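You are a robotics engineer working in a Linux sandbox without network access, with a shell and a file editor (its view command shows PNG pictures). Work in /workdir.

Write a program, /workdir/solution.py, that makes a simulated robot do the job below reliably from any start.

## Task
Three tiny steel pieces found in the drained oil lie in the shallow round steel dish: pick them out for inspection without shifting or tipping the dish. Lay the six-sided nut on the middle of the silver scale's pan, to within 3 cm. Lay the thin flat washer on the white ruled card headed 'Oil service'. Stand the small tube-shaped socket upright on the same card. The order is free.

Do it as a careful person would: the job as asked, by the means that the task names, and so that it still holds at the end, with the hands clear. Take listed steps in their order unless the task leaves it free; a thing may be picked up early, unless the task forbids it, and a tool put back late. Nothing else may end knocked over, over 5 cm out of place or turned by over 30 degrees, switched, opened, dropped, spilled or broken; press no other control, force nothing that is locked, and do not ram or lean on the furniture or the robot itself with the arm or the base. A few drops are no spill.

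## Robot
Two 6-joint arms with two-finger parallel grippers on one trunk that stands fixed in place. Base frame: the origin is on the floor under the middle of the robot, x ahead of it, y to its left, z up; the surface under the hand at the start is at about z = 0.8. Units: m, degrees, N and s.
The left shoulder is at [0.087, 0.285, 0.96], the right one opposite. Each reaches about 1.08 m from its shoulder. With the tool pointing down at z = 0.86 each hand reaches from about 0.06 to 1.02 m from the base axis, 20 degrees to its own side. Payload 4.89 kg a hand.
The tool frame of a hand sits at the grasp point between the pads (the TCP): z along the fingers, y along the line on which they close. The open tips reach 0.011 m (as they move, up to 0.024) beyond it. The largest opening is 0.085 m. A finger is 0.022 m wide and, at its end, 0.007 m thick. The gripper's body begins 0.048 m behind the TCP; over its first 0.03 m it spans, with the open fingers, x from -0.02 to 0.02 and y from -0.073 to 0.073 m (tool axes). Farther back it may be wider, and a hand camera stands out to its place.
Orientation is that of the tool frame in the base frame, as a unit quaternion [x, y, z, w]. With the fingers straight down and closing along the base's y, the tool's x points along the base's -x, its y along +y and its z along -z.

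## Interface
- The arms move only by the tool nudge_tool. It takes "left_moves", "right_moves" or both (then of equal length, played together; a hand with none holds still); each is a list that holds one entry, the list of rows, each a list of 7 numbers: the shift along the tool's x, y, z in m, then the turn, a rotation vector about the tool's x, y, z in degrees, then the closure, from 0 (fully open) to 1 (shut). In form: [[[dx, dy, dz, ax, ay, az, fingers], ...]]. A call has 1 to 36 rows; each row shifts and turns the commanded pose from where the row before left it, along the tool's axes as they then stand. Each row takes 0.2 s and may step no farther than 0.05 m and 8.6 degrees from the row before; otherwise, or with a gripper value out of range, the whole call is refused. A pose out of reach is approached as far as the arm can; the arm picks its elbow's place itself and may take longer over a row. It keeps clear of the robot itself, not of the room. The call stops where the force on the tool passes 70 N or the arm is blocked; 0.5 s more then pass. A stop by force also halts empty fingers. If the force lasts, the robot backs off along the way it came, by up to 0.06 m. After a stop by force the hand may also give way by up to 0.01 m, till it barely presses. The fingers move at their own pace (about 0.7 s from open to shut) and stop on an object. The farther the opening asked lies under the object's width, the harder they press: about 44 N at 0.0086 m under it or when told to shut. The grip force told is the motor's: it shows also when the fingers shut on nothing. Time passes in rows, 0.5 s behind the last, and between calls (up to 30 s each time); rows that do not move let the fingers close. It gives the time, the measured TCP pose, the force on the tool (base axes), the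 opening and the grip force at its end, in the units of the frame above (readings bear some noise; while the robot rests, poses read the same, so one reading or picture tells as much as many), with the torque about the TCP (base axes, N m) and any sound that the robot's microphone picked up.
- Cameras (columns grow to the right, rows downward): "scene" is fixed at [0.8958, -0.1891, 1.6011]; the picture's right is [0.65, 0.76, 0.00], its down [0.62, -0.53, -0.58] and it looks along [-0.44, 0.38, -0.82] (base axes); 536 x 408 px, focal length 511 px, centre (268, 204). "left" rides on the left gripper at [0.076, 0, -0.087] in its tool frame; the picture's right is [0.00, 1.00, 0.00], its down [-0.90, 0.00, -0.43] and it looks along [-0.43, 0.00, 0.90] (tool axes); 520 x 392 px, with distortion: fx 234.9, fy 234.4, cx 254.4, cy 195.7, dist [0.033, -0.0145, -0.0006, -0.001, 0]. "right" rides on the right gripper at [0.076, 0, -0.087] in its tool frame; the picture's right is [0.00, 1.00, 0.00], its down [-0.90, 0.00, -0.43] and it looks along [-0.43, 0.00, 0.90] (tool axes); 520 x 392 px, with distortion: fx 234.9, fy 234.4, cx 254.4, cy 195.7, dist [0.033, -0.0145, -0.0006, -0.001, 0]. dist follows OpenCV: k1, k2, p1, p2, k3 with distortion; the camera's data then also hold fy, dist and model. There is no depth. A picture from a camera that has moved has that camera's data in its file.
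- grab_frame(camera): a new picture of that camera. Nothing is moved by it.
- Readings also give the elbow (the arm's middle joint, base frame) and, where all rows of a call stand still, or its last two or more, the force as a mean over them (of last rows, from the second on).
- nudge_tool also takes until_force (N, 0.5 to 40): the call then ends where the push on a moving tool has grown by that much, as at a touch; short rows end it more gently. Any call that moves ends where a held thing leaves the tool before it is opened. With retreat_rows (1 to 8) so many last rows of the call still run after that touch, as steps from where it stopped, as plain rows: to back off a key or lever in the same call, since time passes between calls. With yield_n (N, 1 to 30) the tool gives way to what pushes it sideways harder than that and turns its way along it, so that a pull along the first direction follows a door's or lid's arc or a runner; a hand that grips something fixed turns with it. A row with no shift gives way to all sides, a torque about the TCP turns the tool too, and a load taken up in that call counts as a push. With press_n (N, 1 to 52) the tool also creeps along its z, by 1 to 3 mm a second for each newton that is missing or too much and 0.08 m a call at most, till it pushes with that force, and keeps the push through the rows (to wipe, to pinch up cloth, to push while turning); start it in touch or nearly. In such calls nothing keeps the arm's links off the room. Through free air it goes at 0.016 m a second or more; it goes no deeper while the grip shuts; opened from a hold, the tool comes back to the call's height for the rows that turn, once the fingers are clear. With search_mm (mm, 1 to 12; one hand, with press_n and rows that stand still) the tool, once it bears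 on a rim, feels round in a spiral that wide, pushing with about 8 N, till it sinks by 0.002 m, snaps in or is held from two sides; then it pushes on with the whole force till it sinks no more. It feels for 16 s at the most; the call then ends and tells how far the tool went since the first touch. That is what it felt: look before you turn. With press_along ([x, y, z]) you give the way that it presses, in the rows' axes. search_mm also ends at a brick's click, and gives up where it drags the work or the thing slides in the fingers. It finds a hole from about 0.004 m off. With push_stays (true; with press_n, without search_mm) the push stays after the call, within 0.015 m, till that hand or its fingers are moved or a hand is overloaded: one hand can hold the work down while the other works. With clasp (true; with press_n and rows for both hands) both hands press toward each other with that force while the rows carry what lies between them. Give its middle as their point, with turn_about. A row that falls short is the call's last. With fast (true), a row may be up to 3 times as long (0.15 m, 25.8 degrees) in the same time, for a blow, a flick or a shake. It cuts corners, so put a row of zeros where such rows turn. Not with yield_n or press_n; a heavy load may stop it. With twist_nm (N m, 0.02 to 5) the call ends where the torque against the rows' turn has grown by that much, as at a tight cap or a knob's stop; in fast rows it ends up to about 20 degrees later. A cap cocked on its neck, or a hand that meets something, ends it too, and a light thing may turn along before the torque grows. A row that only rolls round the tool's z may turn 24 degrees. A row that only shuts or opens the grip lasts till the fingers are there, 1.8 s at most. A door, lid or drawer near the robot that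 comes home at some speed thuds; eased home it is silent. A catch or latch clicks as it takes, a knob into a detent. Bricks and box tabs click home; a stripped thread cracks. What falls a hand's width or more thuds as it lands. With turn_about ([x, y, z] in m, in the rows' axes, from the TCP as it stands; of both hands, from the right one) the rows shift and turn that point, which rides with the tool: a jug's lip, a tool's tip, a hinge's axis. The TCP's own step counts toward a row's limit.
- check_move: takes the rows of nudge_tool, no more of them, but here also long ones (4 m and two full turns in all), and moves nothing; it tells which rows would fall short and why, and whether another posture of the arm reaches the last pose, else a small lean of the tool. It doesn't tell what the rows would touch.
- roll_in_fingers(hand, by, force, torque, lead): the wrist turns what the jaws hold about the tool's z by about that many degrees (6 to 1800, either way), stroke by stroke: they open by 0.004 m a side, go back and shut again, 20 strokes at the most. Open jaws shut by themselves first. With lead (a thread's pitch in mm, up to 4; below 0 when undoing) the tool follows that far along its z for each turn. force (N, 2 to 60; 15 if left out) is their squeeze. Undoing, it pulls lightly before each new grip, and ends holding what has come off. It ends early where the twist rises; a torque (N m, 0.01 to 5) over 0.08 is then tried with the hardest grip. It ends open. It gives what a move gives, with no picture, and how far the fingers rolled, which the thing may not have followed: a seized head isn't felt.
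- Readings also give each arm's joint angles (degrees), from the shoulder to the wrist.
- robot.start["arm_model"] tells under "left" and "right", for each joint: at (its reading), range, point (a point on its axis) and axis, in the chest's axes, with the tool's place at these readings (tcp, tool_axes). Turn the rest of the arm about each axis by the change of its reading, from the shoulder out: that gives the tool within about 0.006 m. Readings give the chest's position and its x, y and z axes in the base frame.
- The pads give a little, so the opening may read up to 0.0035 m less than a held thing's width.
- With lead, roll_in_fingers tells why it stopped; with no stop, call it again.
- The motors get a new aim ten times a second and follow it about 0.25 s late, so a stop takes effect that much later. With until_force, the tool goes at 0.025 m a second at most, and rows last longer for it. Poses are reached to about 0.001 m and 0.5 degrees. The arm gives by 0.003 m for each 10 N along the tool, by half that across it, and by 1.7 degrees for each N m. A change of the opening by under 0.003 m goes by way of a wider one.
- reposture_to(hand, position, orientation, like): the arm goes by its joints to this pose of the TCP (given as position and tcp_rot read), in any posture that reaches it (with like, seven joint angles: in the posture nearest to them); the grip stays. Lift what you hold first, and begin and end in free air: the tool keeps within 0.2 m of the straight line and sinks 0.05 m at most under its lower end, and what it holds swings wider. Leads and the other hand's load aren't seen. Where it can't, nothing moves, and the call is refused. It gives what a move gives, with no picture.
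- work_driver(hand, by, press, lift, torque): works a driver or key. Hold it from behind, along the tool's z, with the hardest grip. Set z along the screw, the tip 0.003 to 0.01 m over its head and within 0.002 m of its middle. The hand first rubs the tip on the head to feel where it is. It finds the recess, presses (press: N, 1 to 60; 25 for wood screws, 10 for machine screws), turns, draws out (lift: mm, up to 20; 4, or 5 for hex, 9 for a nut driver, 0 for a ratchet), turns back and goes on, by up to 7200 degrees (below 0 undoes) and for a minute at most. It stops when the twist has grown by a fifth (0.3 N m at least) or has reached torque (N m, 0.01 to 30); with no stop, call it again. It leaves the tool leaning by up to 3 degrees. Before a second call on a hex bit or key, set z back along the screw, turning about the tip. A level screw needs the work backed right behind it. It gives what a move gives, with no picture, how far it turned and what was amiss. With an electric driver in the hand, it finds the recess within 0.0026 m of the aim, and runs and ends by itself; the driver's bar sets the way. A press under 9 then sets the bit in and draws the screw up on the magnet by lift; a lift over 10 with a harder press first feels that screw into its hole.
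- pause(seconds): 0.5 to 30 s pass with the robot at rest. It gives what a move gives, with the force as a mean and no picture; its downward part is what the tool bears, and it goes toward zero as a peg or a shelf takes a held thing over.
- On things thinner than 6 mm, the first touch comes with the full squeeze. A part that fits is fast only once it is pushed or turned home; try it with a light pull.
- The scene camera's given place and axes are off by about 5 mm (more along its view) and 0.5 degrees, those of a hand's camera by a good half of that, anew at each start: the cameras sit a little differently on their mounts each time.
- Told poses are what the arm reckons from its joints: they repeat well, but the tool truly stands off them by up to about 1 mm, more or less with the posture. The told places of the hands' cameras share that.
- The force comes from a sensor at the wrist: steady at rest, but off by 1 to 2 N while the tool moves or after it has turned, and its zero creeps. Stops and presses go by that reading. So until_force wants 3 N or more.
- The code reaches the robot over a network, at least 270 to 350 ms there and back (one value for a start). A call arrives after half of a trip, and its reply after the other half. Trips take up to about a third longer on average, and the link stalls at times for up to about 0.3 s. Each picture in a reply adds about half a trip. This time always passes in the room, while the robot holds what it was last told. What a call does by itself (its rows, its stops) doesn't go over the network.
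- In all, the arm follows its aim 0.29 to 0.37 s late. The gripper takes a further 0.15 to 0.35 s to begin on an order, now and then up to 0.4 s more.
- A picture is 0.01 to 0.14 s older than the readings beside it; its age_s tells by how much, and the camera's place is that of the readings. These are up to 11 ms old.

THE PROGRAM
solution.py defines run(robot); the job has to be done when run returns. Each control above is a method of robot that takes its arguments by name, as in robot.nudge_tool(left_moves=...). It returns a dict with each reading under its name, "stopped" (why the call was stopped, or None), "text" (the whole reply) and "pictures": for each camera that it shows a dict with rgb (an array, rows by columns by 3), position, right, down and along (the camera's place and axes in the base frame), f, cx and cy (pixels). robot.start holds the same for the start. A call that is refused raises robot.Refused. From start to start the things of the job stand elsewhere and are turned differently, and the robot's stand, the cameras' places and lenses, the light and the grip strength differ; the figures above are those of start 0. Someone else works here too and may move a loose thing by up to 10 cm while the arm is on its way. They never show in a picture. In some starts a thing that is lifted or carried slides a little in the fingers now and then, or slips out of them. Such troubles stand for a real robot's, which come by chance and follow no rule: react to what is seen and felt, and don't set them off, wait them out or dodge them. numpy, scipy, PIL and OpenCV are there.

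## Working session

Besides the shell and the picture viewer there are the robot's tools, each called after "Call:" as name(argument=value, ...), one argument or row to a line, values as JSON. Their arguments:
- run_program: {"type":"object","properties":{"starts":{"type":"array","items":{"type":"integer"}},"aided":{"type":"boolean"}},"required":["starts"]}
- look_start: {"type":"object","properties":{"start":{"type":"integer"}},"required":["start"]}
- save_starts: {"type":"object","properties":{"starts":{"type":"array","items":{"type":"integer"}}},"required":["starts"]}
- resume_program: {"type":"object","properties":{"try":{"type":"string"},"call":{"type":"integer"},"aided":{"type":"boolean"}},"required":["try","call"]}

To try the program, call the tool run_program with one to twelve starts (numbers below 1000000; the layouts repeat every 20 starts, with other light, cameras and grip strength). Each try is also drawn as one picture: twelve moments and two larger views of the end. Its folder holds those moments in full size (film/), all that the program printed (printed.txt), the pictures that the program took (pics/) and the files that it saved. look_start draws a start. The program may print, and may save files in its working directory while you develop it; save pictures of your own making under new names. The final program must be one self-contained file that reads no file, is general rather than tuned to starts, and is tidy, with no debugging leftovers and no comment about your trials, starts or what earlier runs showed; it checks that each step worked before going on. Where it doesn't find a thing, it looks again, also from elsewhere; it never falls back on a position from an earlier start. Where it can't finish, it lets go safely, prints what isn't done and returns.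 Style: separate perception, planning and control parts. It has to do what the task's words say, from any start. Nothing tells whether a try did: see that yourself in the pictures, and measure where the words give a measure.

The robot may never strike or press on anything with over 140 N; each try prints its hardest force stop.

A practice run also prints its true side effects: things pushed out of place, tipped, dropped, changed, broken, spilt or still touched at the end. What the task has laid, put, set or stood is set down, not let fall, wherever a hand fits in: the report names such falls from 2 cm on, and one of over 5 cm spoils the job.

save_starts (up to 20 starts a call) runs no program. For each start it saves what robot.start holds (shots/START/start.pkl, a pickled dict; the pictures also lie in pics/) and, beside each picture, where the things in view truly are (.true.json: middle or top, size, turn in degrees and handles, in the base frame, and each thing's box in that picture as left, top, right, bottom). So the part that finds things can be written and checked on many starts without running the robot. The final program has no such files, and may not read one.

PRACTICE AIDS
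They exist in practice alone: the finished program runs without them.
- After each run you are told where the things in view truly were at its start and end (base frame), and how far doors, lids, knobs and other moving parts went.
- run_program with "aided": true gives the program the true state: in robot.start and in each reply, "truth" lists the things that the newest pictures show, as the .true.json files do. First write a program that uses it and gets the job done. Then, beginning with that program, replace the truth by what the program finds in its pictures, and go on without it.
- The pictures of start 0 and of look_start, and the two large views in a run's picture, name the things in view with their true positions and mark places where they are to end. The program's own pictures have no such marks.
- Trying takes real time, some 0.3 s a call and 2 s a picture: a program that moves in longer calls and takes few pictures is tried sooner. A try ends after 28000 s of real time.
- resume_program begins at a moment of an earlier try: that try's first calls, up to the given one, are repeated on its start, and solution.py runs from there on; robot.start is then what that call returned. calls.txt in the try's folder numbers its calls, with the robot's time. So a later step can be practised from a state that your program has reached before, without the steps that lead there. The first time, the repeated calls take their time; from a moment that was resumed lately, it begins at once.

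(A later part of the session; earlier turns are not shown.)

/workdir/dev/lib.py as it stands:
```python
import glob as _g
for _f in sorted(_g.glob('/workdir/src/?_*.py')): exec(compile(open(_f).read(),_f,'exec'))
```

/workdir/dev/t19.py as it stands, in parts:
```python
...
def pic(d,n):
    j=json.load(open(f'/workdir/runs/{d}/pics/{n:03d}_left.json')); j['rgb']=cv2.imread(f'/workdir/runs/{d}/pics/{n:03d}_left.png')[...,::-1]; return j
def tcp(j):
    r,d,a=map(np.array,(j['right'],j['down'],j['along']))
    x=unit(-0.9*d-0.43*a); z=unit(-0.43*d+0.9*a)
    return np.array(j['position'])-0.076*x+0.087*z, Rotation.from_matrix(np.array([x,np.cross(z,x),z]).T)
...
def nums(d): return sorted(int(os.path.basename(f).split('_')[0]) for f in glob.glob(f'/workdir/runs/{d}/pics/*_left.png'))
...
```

View /workdir/dev/m.png

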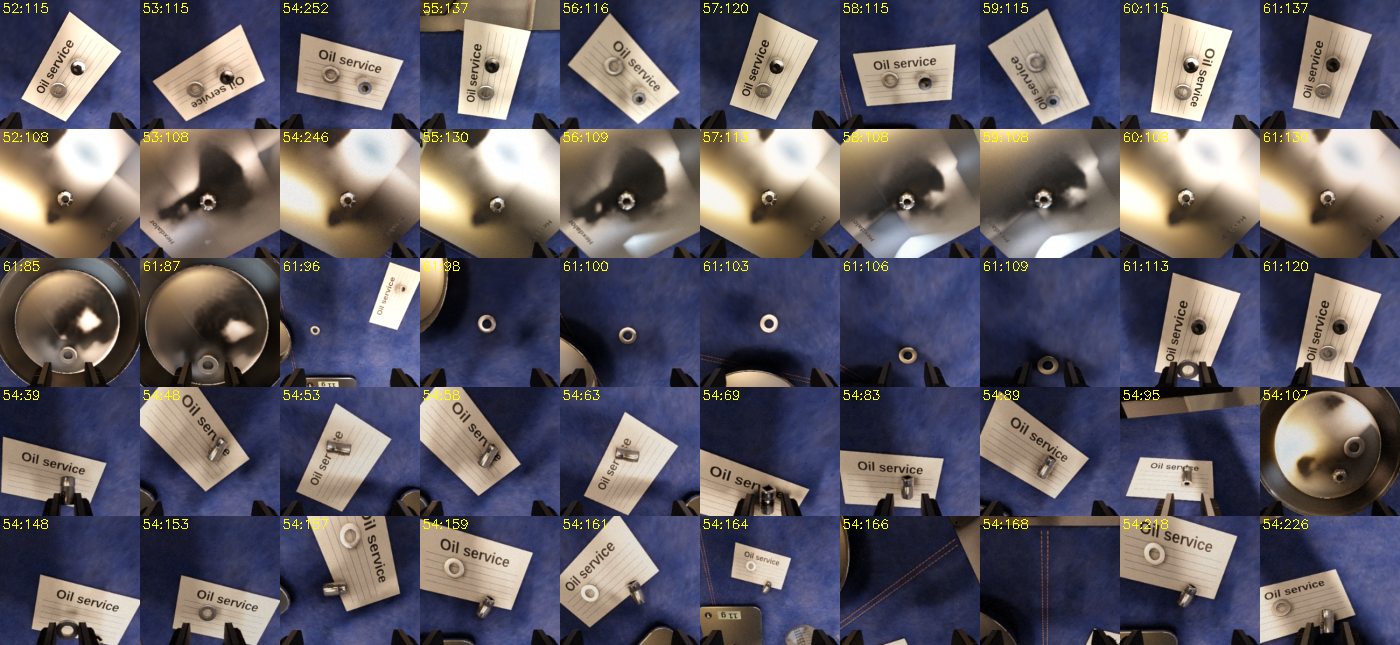

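Call:
run_program(
  starts=[62,63,64,65,66,67,68,69,70,71],
)

```text
start 62: the program ran to its end; ended at 289 s after 132 calls; force stops 0; side effects: none; picture: runs/024_start62/film.png
truly, at the start (base frame, m): nut middle [0.467, 0.025, 0.818], turned -90.0 degrees; kitchen scale pan top [0.725, 0.2, 0.818], turned -90.0 degrees; washer middle [0.487, 0.075, 0.815], turned -90.0 degrees; index card middle [0.45, 0.256, 0.801], turned -15.0 degrees; wrench socket middle [0.437, 0.065, 0.828], turned -90.0 degrees; steel parts dish middle [0.467, 0.05, 0.821], turned -90.0 degrees; short tape strip middle [0.737, -0.26, 0.868], turned -93.0 degrees; long tape strip middle [0.788, -0.252, 0.868], turned -93.0 degrees; taped engine oil bottle middle [0.795, -0.233, 0.835], turned -93.0 degrees; kinked tape strip middle [0.812, -0.262, 0.867], turned -93.0 degrees; measuring jug middle [0.707, 0.42, 0.872], turned 110.0 degrees; oil type note middle [0.711, -0.334, 0.8], its own corners [[0.689, -0.286, 0.8], [0.688, -0.382, 0.802], [0.733, -0.383, 0.8], [0.734, -0.287, 0.8]], 100% lying open; long funnel middle [0.784, -0.358, 0.824], turned 118.0 degrees; oil bottle cap middle [0.907, -0.224, 0.835], turned -93.0 degrees; kitchen scale tare button middle [0.621, 0.145, 0.819], slid to -0.0 (shut 0.0, open 0.002); kitchen scale middle [0.707, 0.2, 0.809], turned -90.0 degrees
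truly, at the end (base frame, m): nut middle [0.725, 0.2, 0.822], turned 0.0 degrees; kitchen scale pan top [0.725, 0.2, 0.818], turned -90.0 degrees; washer middle [0.472, 0.249, 0.803], turned -135.0 degrees; index card middle [0.45, 0.256, 0.801], turned -15.0 degrees; wrench socket middle [0.429, 0.261, 0.816], turned -80.0 degrees; steel parts dish middle [0.467, 0.05, 0.821], turned -90.0 degrees; kitchen scale tare button middle [0.621, 0.145, 0.819], slid to -0.0 (shut 0.0, open 0.002); measuring jug middle [0.707, 0.42, 0.872], turned 110.0 degrees; kitchen scale middle [0.707, 0.2, 0.809], turned -90.0 degrees; oil type note middle [0.711, -0.334, 0.8], its own corners [[0.689, -0.286, 0.8], [0.688, -0.382, 0.802], [0.733, -0.383, 0.8], [0.734, -0.287, 0.8]], 100% lying open; short tape strip middle [0.737, -0.26, 0.868], turned -93.0 degrees
truly, parts that move: kitchen scale tare button slides from 0 (shut) to 2 (open) mm: -0 at the start, -0 to -0 on the way, -0 at the end
Done: the socket on the card.
Done: the nut on the scale.
Done: the washer on the card.

start 63: the program ran to its end; ended at 231 s after 100 calls; force stops 0; side effects: none; picture: runs/024_start63/film.png
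truly, at the start (base frame, m): nut middle [0.58, -0.036, 0.818], turned -90.0 degrees; kitchen scale pan top [0.838, 0.139, 0.818], turned -90.0 degrees; washer middle [0.6, 0.014, 0.815], turned -90.0 degrees; index card middle [0.491, 0.324, 0.801], turned -149.0 degrees; wrench socket middle [0.55, 0.004, 0.828], turned -90.0 degrees; steel parts dish middle [0.58, -0.011, 0.821], turned -90.0 degrees; short tape strip middle [0.787, -0.21, 0.868], turned -93.0 degrees; kitchen scale tare button middle [0.734, 0.084, 0.819], slid to -0.0 (shut 0.0, open 0.002); long tape strip middle [0.838, -0.202, 0.868], turned -93.0 degrees; taped engine oil bottle middle [0.845, -0.183, 0.835], turned -93.0 degrees; kinked tape strip middle [0.862, -0.212, 0.867], turned -93.0 degrees; oil type note middle [0.761, -0.284, 0.8], its own corners [[0.739, -0.236, 0.8], [0.738, -0.332, 0.802], [0.783, -0.333, 0.8], [0.784, -0.237, 0.8]], 100% lying open; measuring jug middle [0.82, 0.359, 0.872], turned 110.0 degrees; kitchen scale middle [0.82, 0.139, 0.809], turned -90.0 degrees; long funnel middle [0.834, -0.308, 0.824], turned 118.0 degrees
truly, at the end (base frame, m): nut middle [0.838, 0.139, 0.822], turned 180.0 degrees; kitchen scale pan top [0.838, 0.139, 0.818], turned -90.0 degrees; washer middle [0.472, 0.313, 0.803], turned -132.0 degrees; index card middle [0.491, 0.324, 0.801], turned -149.0 degrees; wrench socket middle [0.509, 0.336, 0.816], turned -90.0 degrees; steel parts dish middle [0.58, -0.011, 0.821], turned -90.0 degrees; measuring jug middle [0.82, 0.359, 0.872], turned 110.0 degrees; kitchen scale tare button middle [0.734, 0.084, 0.819], slid to -0.0 (shut 0.0, open 0.002); kitchen scale middle [0.82, 0.139, 0.809], turned -90.0 degrees
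truly, parts that move: kitchen scale tare button slides from 0 (shut) to 2 (open) mm: -0 at the start, -0 to -0 on the way, -0 at the end
Done: the socket on the card.
Done: the nut on the scale.
Done: the washer on the card.

start 64: the program ran to its end; ended at 227 s after 99 calls; force stops 0; side effects: none; picture: runs/024_start64/film.png
truly, at the start (base frame, m): nut middle [0.558, 0.025, 0.818], turned -90.0 degrees; kitchen scale pan top [0.816, 0.2, 0.818], turned -90.0 degrees; washer middle [0.578, 0.075, 0.815], turned -90.0 degrees; index card middle [0.513, 0.354, 0.801], turned 122.0 degrees; wrench socket middle [0.528, 0.065, 0.828], turned -90.0 degrees; steel parts dish middle [0.558, 0.05, 0.821], turned -90.0 degrees; short tape strip middle [0.687, -0.26, 0.868], turned -93.0 degrees; long tape strip middle [0.738, -0.252, 0.868], turned -93.0 degrees; taped engine oil bottle middle [0.745, -0.233, 0.835], turned -93.0 degrees; measuring jug middle [0.798, 0.42, 0.872], turned 110.0 degrees; kitchen scale tare button middle [0.712, 0.145, 0.819], slid to -0.0 (shut 0.0, open 0.002); oil type note middle [0.661, -0.334, 0.8], its own corners [[0.639, -0.286, 0.8], [0.638, -0.382, 0.802], [0.683, -0.383, 0.8], [0.684, -0.287, 0.8]], 100% lying open; kitchen scale middle [0.798, 0.2, 0.809], turned -90.0 degrees; oil bottle cap middle [0.857, -0.224, 0.835], turned -93.0 degrees; long funnel middle [0.734, -0.358, 0.824], turned 118.0 degrees
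truly, at the end (base frame, m): nut middle [0.817, 0.2, 0.822], turned -145.0 degrees; kitchen scale pan top [0.816, 0.2, 0.818], turned -90.0 degrees; washer middle [0.525, 0.335, 0.803], turned -112.0 degrees; index card middle [0.513, 0.354, 0.801], turned 122.0 degrees; wrench socket middle [0.502, 0.372, 0.816], turned -54.0 degrees; steel parts dish middle [0.558, 0.05, 0.821], turned -90.0 degrees; measuring jug middle [0.798, 0.42, 0.872], turned 110.0 degrees; kitchen scale tare button middle [0.712, 0.145, 0.819], slid to -0.0 (shut 0.0, open 0.002); kitchen scale middle [0.798, 0.2, 0.809], turned -90.0 degrees; oil type note middle [0.661, -0.334, 0.8], its own corners [[0.639, -0.286, 0.8], [0.638, -0.382, 0.802], [0.683, -0.383, 0.8], [0.684, -0.287, 0.8]], 100% lying open; short tape strip middle [0.687, -0.26, 0.868], turned -93.0 degrees; long tape strip middle [0.738, -0.252, 0.868], turned -93.0 degrees
truly, parts that move: kitchen scale tare button slides from 0 (shut) to 2 (open) mm: -0 at the start, -0 to -0 on the way, -0 at the end
Done: the socket on the card.
Done: the nut on the scale.
Done: the washer on the card.

start 65: the program ran to its end; ended at 209 s after 95 calls; force stops 0; side effects: none; picture: runs/024_start65/film.png
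truly, at the start (base frame, m): nut middle [0.431, 0.025, 0.818], turned -90.0 degrees; kitchen scale pan top [0.689, 0.2, 0.818], turned -90.0 degrees; washer middle [0.451, 0.075, 0.815], turned -90.0 degrees; index card middle [0.447, 0.216, 0.801], turned -13.0 degrees; wrench socket middle [0.401, 0.065, 0.828], turned -90.0 degrees; steel parts dish middle [0.431, 0.05, 0.821], turned -90.0 degrees; short tape strip middle [0.737, -0.26, 0.868], turned -93.0 degrees; long tape strip middle [0.788, -0.252, 0.868], turned -93.0 degrees; taped engine oil bottle middle [0.795, -0.233, 0.835], turned -93.0 degrees; kinked tape strip middle [0.812, -0.262, 0.867], turned -93.0 degrees; kitchen scale tare button middle [0.585, 0.145, 0.819], slid to -0.0 (shut 0.0, open 0.002); measuring jug middle [0.671, 0.42, 0.872], turned 110.0 degrees; oil type note middle [0.711, -0.334, 0.8], its own corners [[0.689, -0.286, 0.8], [0.688, -0.382, 0.802], [0.733, -0.383, 0.8], [0.734, -0.287, 0.8]], 100% lying open; long funnel middle [0.784, -0.358, 0.824], turned 118.0 degrees; kitchen scale middle [0.671, 0.2, 0.809], turned -90.0 degrees; oil bottle cap middle [0.907, -0.224, 0.835], turned -93.0 degrees
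truly, at the end (base frame, m): nut middle [0.69, 0.199, 0.822], turned -119.0 degrees; kitchen scale pan top [0.689, 0.2, 0.818], turned -90.0 degrees; washer middle [0.469, 0.211, 0.803], turned -139.0 degrees; index card middle [0.447, 0.216, 0.801], turned -13.0 degrees; wrench socket middle [0.426, 0.221, 0.816], turned -55.0 degrees; steel parts dish middle [0.431, 0.05, 0.821], turned -90.0 degrees; kitchen scale tare button middle [0.585, 0.145, 0.819], slid to -0.0 (shut 0.0, open 0.002); kitchen scale middle [0.671, 0.2, 0.809], turned -90.0 degrees; measuring jug middle [0.671, 0.42, 0.872], turned 110.0 degrees; oil type note middle [0.711, -0.334, 0.8], its own corners [[0.689, -0.286, 0.8], [0.688, -0.382, 0.802], [0.733, -0.383, 0.8], [0.734, -0.287, 0.8]], 100% lying open; short tape strip middle [0.737, -0.26, 0.868], turned -93.0 degrees
truly, parts that move: kitchen scale tare button slides from 0 (shut) to 2 (open) mm: -0 at the start, -0 to -0 on the way, -0 at the end
Done: the socket on the card.
Done: the nut on the scale.
Done: the washer on the card.

start 66: the program ran to its end; ended at 271 s after 119 calls; force stops 0; side effects: none; picture: runs/024_start66/film.png
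truly, at the start (base frame, m): nut middle [0.53, -0.081, 0.818], turned -90.0 degrees; kitchen scale pan top [0.788, 0.094, 0.818], turned -90.0 degrees; washer middle [0.55, -0.031, 0.815], turned -90.0 degrees; index card middle [0.537, 0.286, 0.801], turned 11.0 degrees; wrench socket middle [0.5, -0.041, 0.828], turned -90.0 degrees; steel parts dish middle [0.53, -0.056, 0.821], turned -90.0 degrees; short tape strip middle [0.737, -0.26, 0.868], turned -93.0 degrees; long tape strip middle [0.788, -0.252, 0.868], turned -93.0 degrees; kinked tape strip middle [0.812, -0.262, 0.867], turned -93.0 degrees; taped engine oil bottle middle [0.795, -0.233, 0.835], turned -93.0 degrees; measuring jug middle [0.77, 0.314, 0.872], turned 110.0 degrees; oil type note middle [0.711, -0.334, 0.8], its own corners [[0.689, -0.286, 0.8], [0.688, -0.382, 0.802], [0.733, -0.383, 0.8], [0.734, -0.287, 0.8]], 100% lying open; long funnel middle [0.784, -0.358, 0.824], turned 118.0 degrees; oil bottle cap middle [0.907, -0.224, 0.835], turned -93.0 degrees; kitchen scale middle [0.77, 0.094, 0.809], turned -90.0 degrees; kitchen scale tare button middle [0.684, 0.039, 0.819], slid to -0.0 (shut 0.0, open 0.002)
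truly, at the end (base frame, m): nut middle [0.789, 0.094, 0.822], turned -120.0 degrees; kitchen scale pan top [0.788, 0.094, 0.818], turned -90.0 degrees; washer middle [0.515, 0.282, 0.803], turned -139.0 degrees; index card middle [0.537, 0.286, 0.801], turned 11.0 degrees; wrench socket middle [0.559, 0.29, 0.816], turned -54.0 degrees; steel parts dish middle [0.53, -0.056, 0.821], turned -90.0 degrees; measuring jug middle [0.77, 0.314, 0.872], turned 110.0 degrees; kitchen scale tare button middle [0.684, 0.039, 0.819], slid to -0.0 (shut 0.0, open 0.002); kitchen scale middle [0.77, 0.094, 0.809], turned -90.0 degrees; oil type note middle [0.711, -0.334, 0.8], its own corners [[0.689, -0.286, 0.8], [0.688, -0.382, 0.802], [0.733, -0.383, 0.8], [0.734, -0.287, 0.8]], 100% lying open; short tape strip middle [0.737, -0.26, 0.868], turned -93.0 degrees
truly, parts that move: kitchen scale tare button slides from 0 (shut) to 2 (open) mm: -0 at the start, -0 to -0 on the way, -0 at the end
Trying again: the nut slipped out of the fingers.
Done: the socket on the card.
Done: the nut on the scale.
Done: the washer on the card.

start 67: the program ran to its end; ended at 219 s after 95 calls; force stops 0; side effects: none; picture: runs/024_start67/film.png
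truly, at the start (base frame, m): nut middle [0.495, 0.075, 0.818], turned -90.0 degrees; kitchen scale pan top [0.753, 0.25, 0.818], turned -90.0 degrees; washer middle [0.515, 0.125, 0.815], turned -90.0 degrees; index card middle [0.459, 0.343, 0.801], turned 169.0 degrees; wrench socket middle [0.465, 0.115, 0.828], turned -90.0 degrees; steel parts dish middle [0.495, 0.1, 0.821], turned -90.0 degrees; kitchen scale tare button middle [0.649, 0.195, 0.819], slid to -0.0 (shut 0.0, open 0.002); measuring jug middle [0.735, 0.47, 0.872], turned 110.0 degrees; taped engine oil bottle middle [0.795, -0.183, 0.835], turned -93.0 degrees; kitchen scale middle [0.735, 0.25, 0.809], turned -90.0 degrees; oil type note middle [0.711, -0.284, 0.8], its own corners [[0.689, -0.236, 0.8], [0.688, -0.332, 0.802], [0.733, -0.333, 0.8], [0.734, -0.237, 0.8]], 100% lying open
truly, at the end (base frame, m): nut middle [0.754, 0.25, 0.822], turned -61.0 degrees; kitchen scale pan top [0.753, 0.25, 0.818], turned -90.0 degrees; washer middle [0.481, 0.339, 0.803], turned -140.0 degrees; index card middle [0.459, 0.343, 0.801], turned 169.0 degrees; wrench socket middle [0.437, 0.347, 0.816], turned -55.0 degrees; steel parts dish middle [0.495, 0.1, 0.821], turned -90.0 degrees; kitchen scale tare button middle [0.649, 0.195, 0.819], slid to -0.0 (shut 0.0, open 0.002); measuring jug middle [0.735, 0.47, 0.872], turned 110.0 degrees; kitchen scale middle [0.735, 0.25, 0.809], turned -90.0 degrees; oil type note middle [0.711, -0.284, 0.8], its own corners [[0.689, -0.236, 0.8], [0.688, -0.332, 0.802], [0.733, -0.333, 0.8], [0.734, -0.237, 0.8]], 100% lying open
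truly, parts that move: kitchen scale tare button slides from 0 (shut) to 2 (open) mm: -0 at the start, -0 to -0 on the way, -0 at the end
Done: the socket on the card.
Done: the nut on the scale.
Done: the washer on the card.

start 68: the program ran to its end; ended at 210 s after 96 calls; force stops 0; side effects: none; picture: runs/024_start68/film.png
truly, at the start (base frame, m): nut middle [0.53, -0.084, 0.818], turned -90.0 degrees; kitchen scale pan top [0.788, 0.091, 0.818], turned -90.0 degrees; washer middle [0.55, -0.034, 0.815], turned -90.0 degrees; index card middle [0.545, 0.134, 0.801], turned 105.0 degrees; wrench socket middle [0.5, -0.044, 0.828], turned -90.0 degrees; steel parts dish middle [0.53, -0.059, 0.821], turned -90.0 degrees; measuring jug middle [0.77, 0.311, 0.872], turned 110.0 degrees; short tape strip middle [0.737, -0.26, 0.868], turned -93.0 degrees; long tape strip middle [0.788, -0.252, 0.868], turned -93.0 degrees; kinked tape strip middle [0.812, -0.262, 0.867], turned -93.0 degrees; taped engine oil bottle middle [0.795, -0.233, 0.835], turned -93.0 degrees; oil type note middle [0.711, -0.334, 0.8], its own corners [[0.689, -0.286, 0.8], [0.688, -0.382, 0.802], [0.733, -0.383, 0.8], [0.734, -0.287, 0.8]], 100% lying open; long funnel middle [0.784, -0.358, 0.824], turned 118.0 degrees; kitchen scale middle [0.77, 0.091, 0.809], turned -90.0 degrees; oil bottle cap middle [0.907, -0.224, 0.835], turned -93.0 degrees; kitchen scale tare button middle [0.684, 0.036, 0.819], slid to -0.0 (shut 0.0, open 0.002)
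truly, at the end (base frame, m): nut middle [0.787, 0.091, 0.822], turned 180.0 degrees; kitchen scale pan top [0.788, 0.091, 0.818], turned -90.0 degrees; washer middle [0.551, 0.112, 0.803], turned -162.0 degrees; index card middle [0.545, 0.134, 0.801], turned 105.0 degrees; wrench socket middle [0.54, 0.155, 0.816], turned -79.0 degrees; steel parts dish middle [0.53, -0.059, 0.821], turned -90.0 degrees; kitchen scale tare button middle [0.684, 0.036, 0.819], slid to -0.0 (shut 0.0, open 0.002); measuring jug middle [0.77, 0.311, 0.872], turned 110.0 degrees; kitchen scale middle [0.77, 0.091, 0.809], turned -90.0 degrees; oil type note middle [0.711, -0.334, 0.8], its own corners [[0.689, -0.286, 0.8], [0.688, -0.382, 0.802], [0.733, -0.383, 0.8], [0.734, -0.287, 0.8]], 100% lying open; short tape strip middle [0.737, -0.26, 0.868], turned -93.0 degrees
truly, parts that move: kitchen scale tare button slides from 0 (shut) to 2 (open) mm: -0 at the start, -0 to -0 on the way, -0 at the end
Done: the socket on the card.
Done: the nut on the scale.
Done: the washer on the card.

start 69: the program ran to its end; ended at 341 s after 154 calls; force stops 0; side effects: none; picture: runs/024_start69/film.png
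truly, at the start (base frame, m): nut middle [0.644, 0.075, 0.818], turned -90.0 degrees; kitchen scale pan top [0.902, 0.25, 0.818], turned -90.0 degrees; washer middle [0.664, 0.125, 0.815], turned -90.0 degrees; index card middle [0.674, 0.429, 0.801], turned 70.0 degrees; wrench socket middle [0.614, 0.115, 0.828], turned -90.0 degrees; steel parts dish middle [0.644, 0.1, 0.821], turned -90.0 degrees; short tape strip middle [0.787, -0.21, 0.868], turned -93.0 degrees; long tape strip middle [0.838, -0.202, 0.868], turned -93.0 degrees; taped engine oil bottle middle [0.845, -0.183, 0.835], turned -93.0 degrees; kinked tape strip middle [0.862, -0.212, 0.867], turned -93.0 degrees; oil type note middle [0.761, -0.284, 0.8], its own corners [[0.739, -0.236, 0.8], [0.738, -0.332, 0.802], [0.783, -0.333, 0.8], [0.784, -0.237, 0.8]], 100% lying open; kitchen scale tare button middle [0.798, 0.195, 0.819], slid to -0.0 (shut 0.0, open 0.002)
truly, at the end (base frame, m): nut middle [0.903, 0.249, 0.822], turned -121.0 degrees; kitchen scale pan top [0.902, 0.25, 0.818], turned -90.0 degrees; washer middle [0.66, 0.391, 0.803], turned -109.0 degrees; index card middle [0.674, 0.429, 0.801], turned 70.0 degrees; wrench socket middle [0.674, 0.429, 0.816], turned -55.0 degrees; steel parts dish middle [0.644, 0.1, 0.821], turned -90.0 degrees; measuring jug middle [0.884, 0.47, 0.872], turned 110.0 degrees; kitchen scale tare button middle [0.798, 0.195, 0.819], slid to -0.0 (shut 0.0, open 0.002); kitchen scale middle [0.884, 0.25, 0.809], turned -90.0 degrees
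truly, parts that move: kitchen scale tare button slides from 0 (shut) to 2 (open) mm: -0 at the start, -0 to -0 on the way, -0 at the end
Done: the socket on the card.
Done: the nut on the scale.
Done: the washer on the card.

start 70: the program ran to its end; ended at 245 s after 105 calls; force stops 0; side effects: none; picture: runs/024_start70/film.png
truly, at the start (base frame, m): nut middle [0.54, 0.025, 0.818], turned -90.0 degrees; kitchen scale pan top [0.798, 0.2, 0.818], turned -90.0 degrees; washer middle [0.56, 0.075, 0.815], turned -90.0 degrees; index card middle [0.487, 0.213, 0.801], turned 112.0 degrees; wrench socket middle [0.51, 0.065, 0.828], turned -90.0 degrees; steel parts dish middle [0.54, 0.05, 0.821], turned -90.0 degrees; measuring jug middle [0.78, 0.42, 0.872], turned 110.0 degrees; short tape strip middle [0.687, -0.26, 0.868], turned -93.0 degrees; long tape strip middle [0.738, -0.252, 0.868], turned -93.0 degrees; kitchen scale tare button middle [0.694, 0.145, 0.819], slid to -0.0 (shut 0.0, open 0.002); kitchen scale middle [0.78, 0.2, 0.809], turned -90.0 degrees; taped engine oil bottle middle [0.745, -0.233, 0.835], turned -93.0 degrees; kinked tape strip middle [0.762, -0.262, 0.867], turned -93.0 degrees; oil type note middle [0.661, -0.334, 0.8], its own corners [[0.639, -0.286, 0.8], [0.638, -0.382, 0.802], [0.683, -0.382, 0.8], [0.684, -0.287, 0.8]], 100% lying open; long funnel middle [0.734, -0.357, 0.824], turned 118.0 degrees; oil bottle cap middle [0.857, -0.224, 0.835], turned -93.0 degrees
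truly, at the end (base frame, m): nut middle [0.798, 0.2, 0.822], turned -180.0 degrees; kitchen scale pan top [0.798, 0.2, 0.818], turned -90.0 degrees; washer middle [0.495, 0.192, 0.803], turned -161.0 degrees; index card middle [0.487, 0.213, 0.801], turned 112.0 degrees; wrench socket middle [0.48, 0.233, 0.816], turned -55.0 degrees; steel parts dish middle [0.54, 0.05, 0.821], turned -90.0 degrees; kitchen scale tare button middle [0.694, 0.145, 0.819], slid to -0.0 (shut 0.0, open 0.002); kitchen scale middle [0.78, 0.2, 0.809], turned -90.0 degrees; measuring jug middle [0.78, 0.42, 0.872], turned 110.0 degrees; oil type note middle [0.661, -0.334, 0.8], its own corners [[0.639, -0.286, 0.8], [0.638, -0.382, 0.802], [0.683, -0.382, 0.8], [0.684, -0.287, 0.8]], 100% lying open; short tape strip middle [0.687, -0.26, 0.868], turned -93.0 degrees; long tape strip middle [0.738, -0.252, 0.868], turned -93.0 degrees
truly, parts that move: kitchen scale tare button slides from 0 (shut) to 2 (open) mm: -0 at the start, -0 to -0 on the way, -0 at the end
Trying again: the socket is no longer where it was seen.
Done: the socket on the card.
Done: the nut on the scale.
Done: the washer on the card.

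start 71: the program ran to its end; ended at 216 s after 95 calls; force stops 0; side effects: none; picture: runs/024_start71/film.png
truly, at the start (base frame, m): nut middle [0.615, 0.025, 0.818], turned -90.0 degrees; kitchen scale pan top [0.873, 0.2, 0.818], turned -90.0 degrees; washer middle [0.635, 0.075, 0.815], turned -90.0 degrees; index card middle [0.526, 0.326, 0.801], turned 46.0 degrees; wrench socket middle [0.585, 0.065, 0.828], turned -90.0 degrees; steel parts dish middle [0.615, 0.05, 0.821], turned -90.0 degrees; kitchen scale tare button middle [0.769, 0.145, 0.819], slid to -0.0 (shut 0.0, open 0.002); measuring jug middle [0.855, 0.42, 0.872], turned 110.0 degrees; long tape strip middle [0.838, -0.252, 0.868], turned -93.0 degrees; taped engine oil bottle middle [0.845, -0.233, 0.835], turned -93.0 degrees; kinked tape strip middle [0.862, -0.262, 0.867], turned -93.0 degrees; kitchen scale middle [0.855, 0.2, 0.809], turned -90.0 degrees; oil type note middle [0.761, -0.334, 0.8], its own corners [[0.739, -0.286, 0.8], [0.738, -0.382, 0.802], [0.783, -0.382, 0.8], [0.784, -0.287, 0.8]], 100% lying open
truly, at the end (base frame, m): nut middle [0.873, 0.2, 0.822], turned -60.0 degrees; kitchen scale pan top [0.873, 0.2, 0.818], turned -90.0 degrees; washer middle [0.511, 0.31, 0.803], turned -139.0 degrees; index card middle [0.526, 0.326, 0.801], turned 46.0 degrees; wrench socket middle [0.542, 0.341, 0.816], turned -55.0 degrees; steel parts dish middle [0.615, 0.05, 0.821], turned -90.0 degrees; measuring jug middle [0.855, 0.42, 0.872], turned 110.0 degrees; kitchen scale tare button middle [0.769, 0.145, 0.819], slid to -0.0 (shut 0.0, open 0.002); kitchen scale middle [0.855, 0.2, 0.809], turned -90.0 degrees
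truly, parts that move: kitchen scale tare button slides from 0 (shut) to 2 (open) mm: -0 at the start, -0 to -0 on the way, -0 at the end
Done: the socket on the card.
Done: the nut on the scale.
Done: the washer on the card.
```

```bash
cd /workdir/dev; python - <<'EOF'
from t19 import *
def im(d,n): return cv2.putText(cv2.resize(cv2.imread(f'/workdir/runs/{d}/pics/{n:03d}_left.png')[0:280,108:412],(140,129),interpolation=3),f'{d[-2:]}:{n}',(2,12),0,0.42,(0,255,255),1)
D=[f'024_start{s}' for s in range(62,72)]
rows=[[im(d,nums(d)[-2]) for d in D]]
for d in ('024_start62','024_start69'):
    N=nums(d); P=[tcp(pic(d,n))[0] for n in N]
    print(d,len(N),' '.join(f'{n}:{p[0]:.2f},{p[1]:.2f},{p[2]:.2f}' for n,p in zip(N,P) if p[2]<0.86))
    idx=np.linspace(13,len(N)-11,10).astype(int); rows.append([im(d,N[i]) for i in idx])
cv2.imwrite('m.png',np.vstack([np.hstack(r) for r in rows]))
EOF
cd /workdir; md5sum solution.py runs/024_start62/solution.py runs/023_start52/solution.py; grep -n -E "#|print\(|^import|^from" solution.py | grep -v "=====" | cut -c1-90
```

```text
024_start62 51 32:0.44,0.06,0.85 60:0.47,0.02,0.85 86:0.49,0.07,0.85 130:0.77,0.22,0.85
024_start69 62 32:0.61,0.11,0.85 60:0.64,0.07,0.85 86:0.66,0.12,0.85 155:0.83,0.27,0.85
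a4dc9dd46614d0b082300fc613fef011  solution.py
a4dc9dd46614d0b082300fc613fef011  runs/024_start62/solution.py
a4dc9dd46614d0b082300fc613fef011  runs/023_start52/solution.py
6:from dataclasses import dataclass, replace
7:from functools import cached_property, lru_cache, partial
8:from itertools import combinations, product
10:import cv2
11:import numpy as np
12:from scipy.optimize import least_squares
13:from scipy.spatial.transform import Rotation
16:# The things and the hand
132:# Perception
494:# Planning
945:# Control
1063:    # ---- moving and looking
1108:    # ---- finding things
1228:                        print(f"Looking elsewhere: {setback}.")
1240:    # ---- handling pieces
1358:    # ---- the job
1397:                print(f"Trying again: {setback}.")
1416:            print(f"Stopped: {setback}.")
1419:        print(f"{state}: the {piece.name} on the {destination(piece).name}.")
```

View /workdir/dev/m.png

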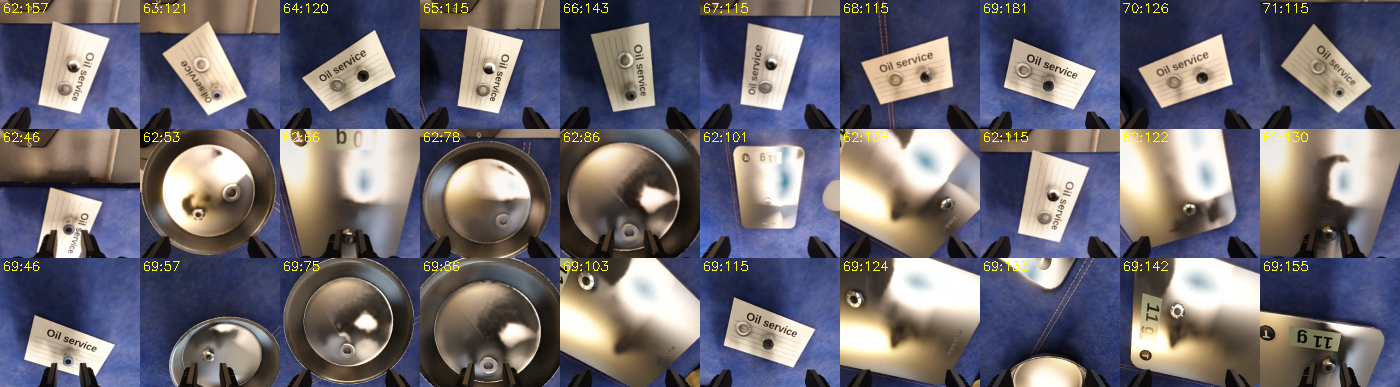

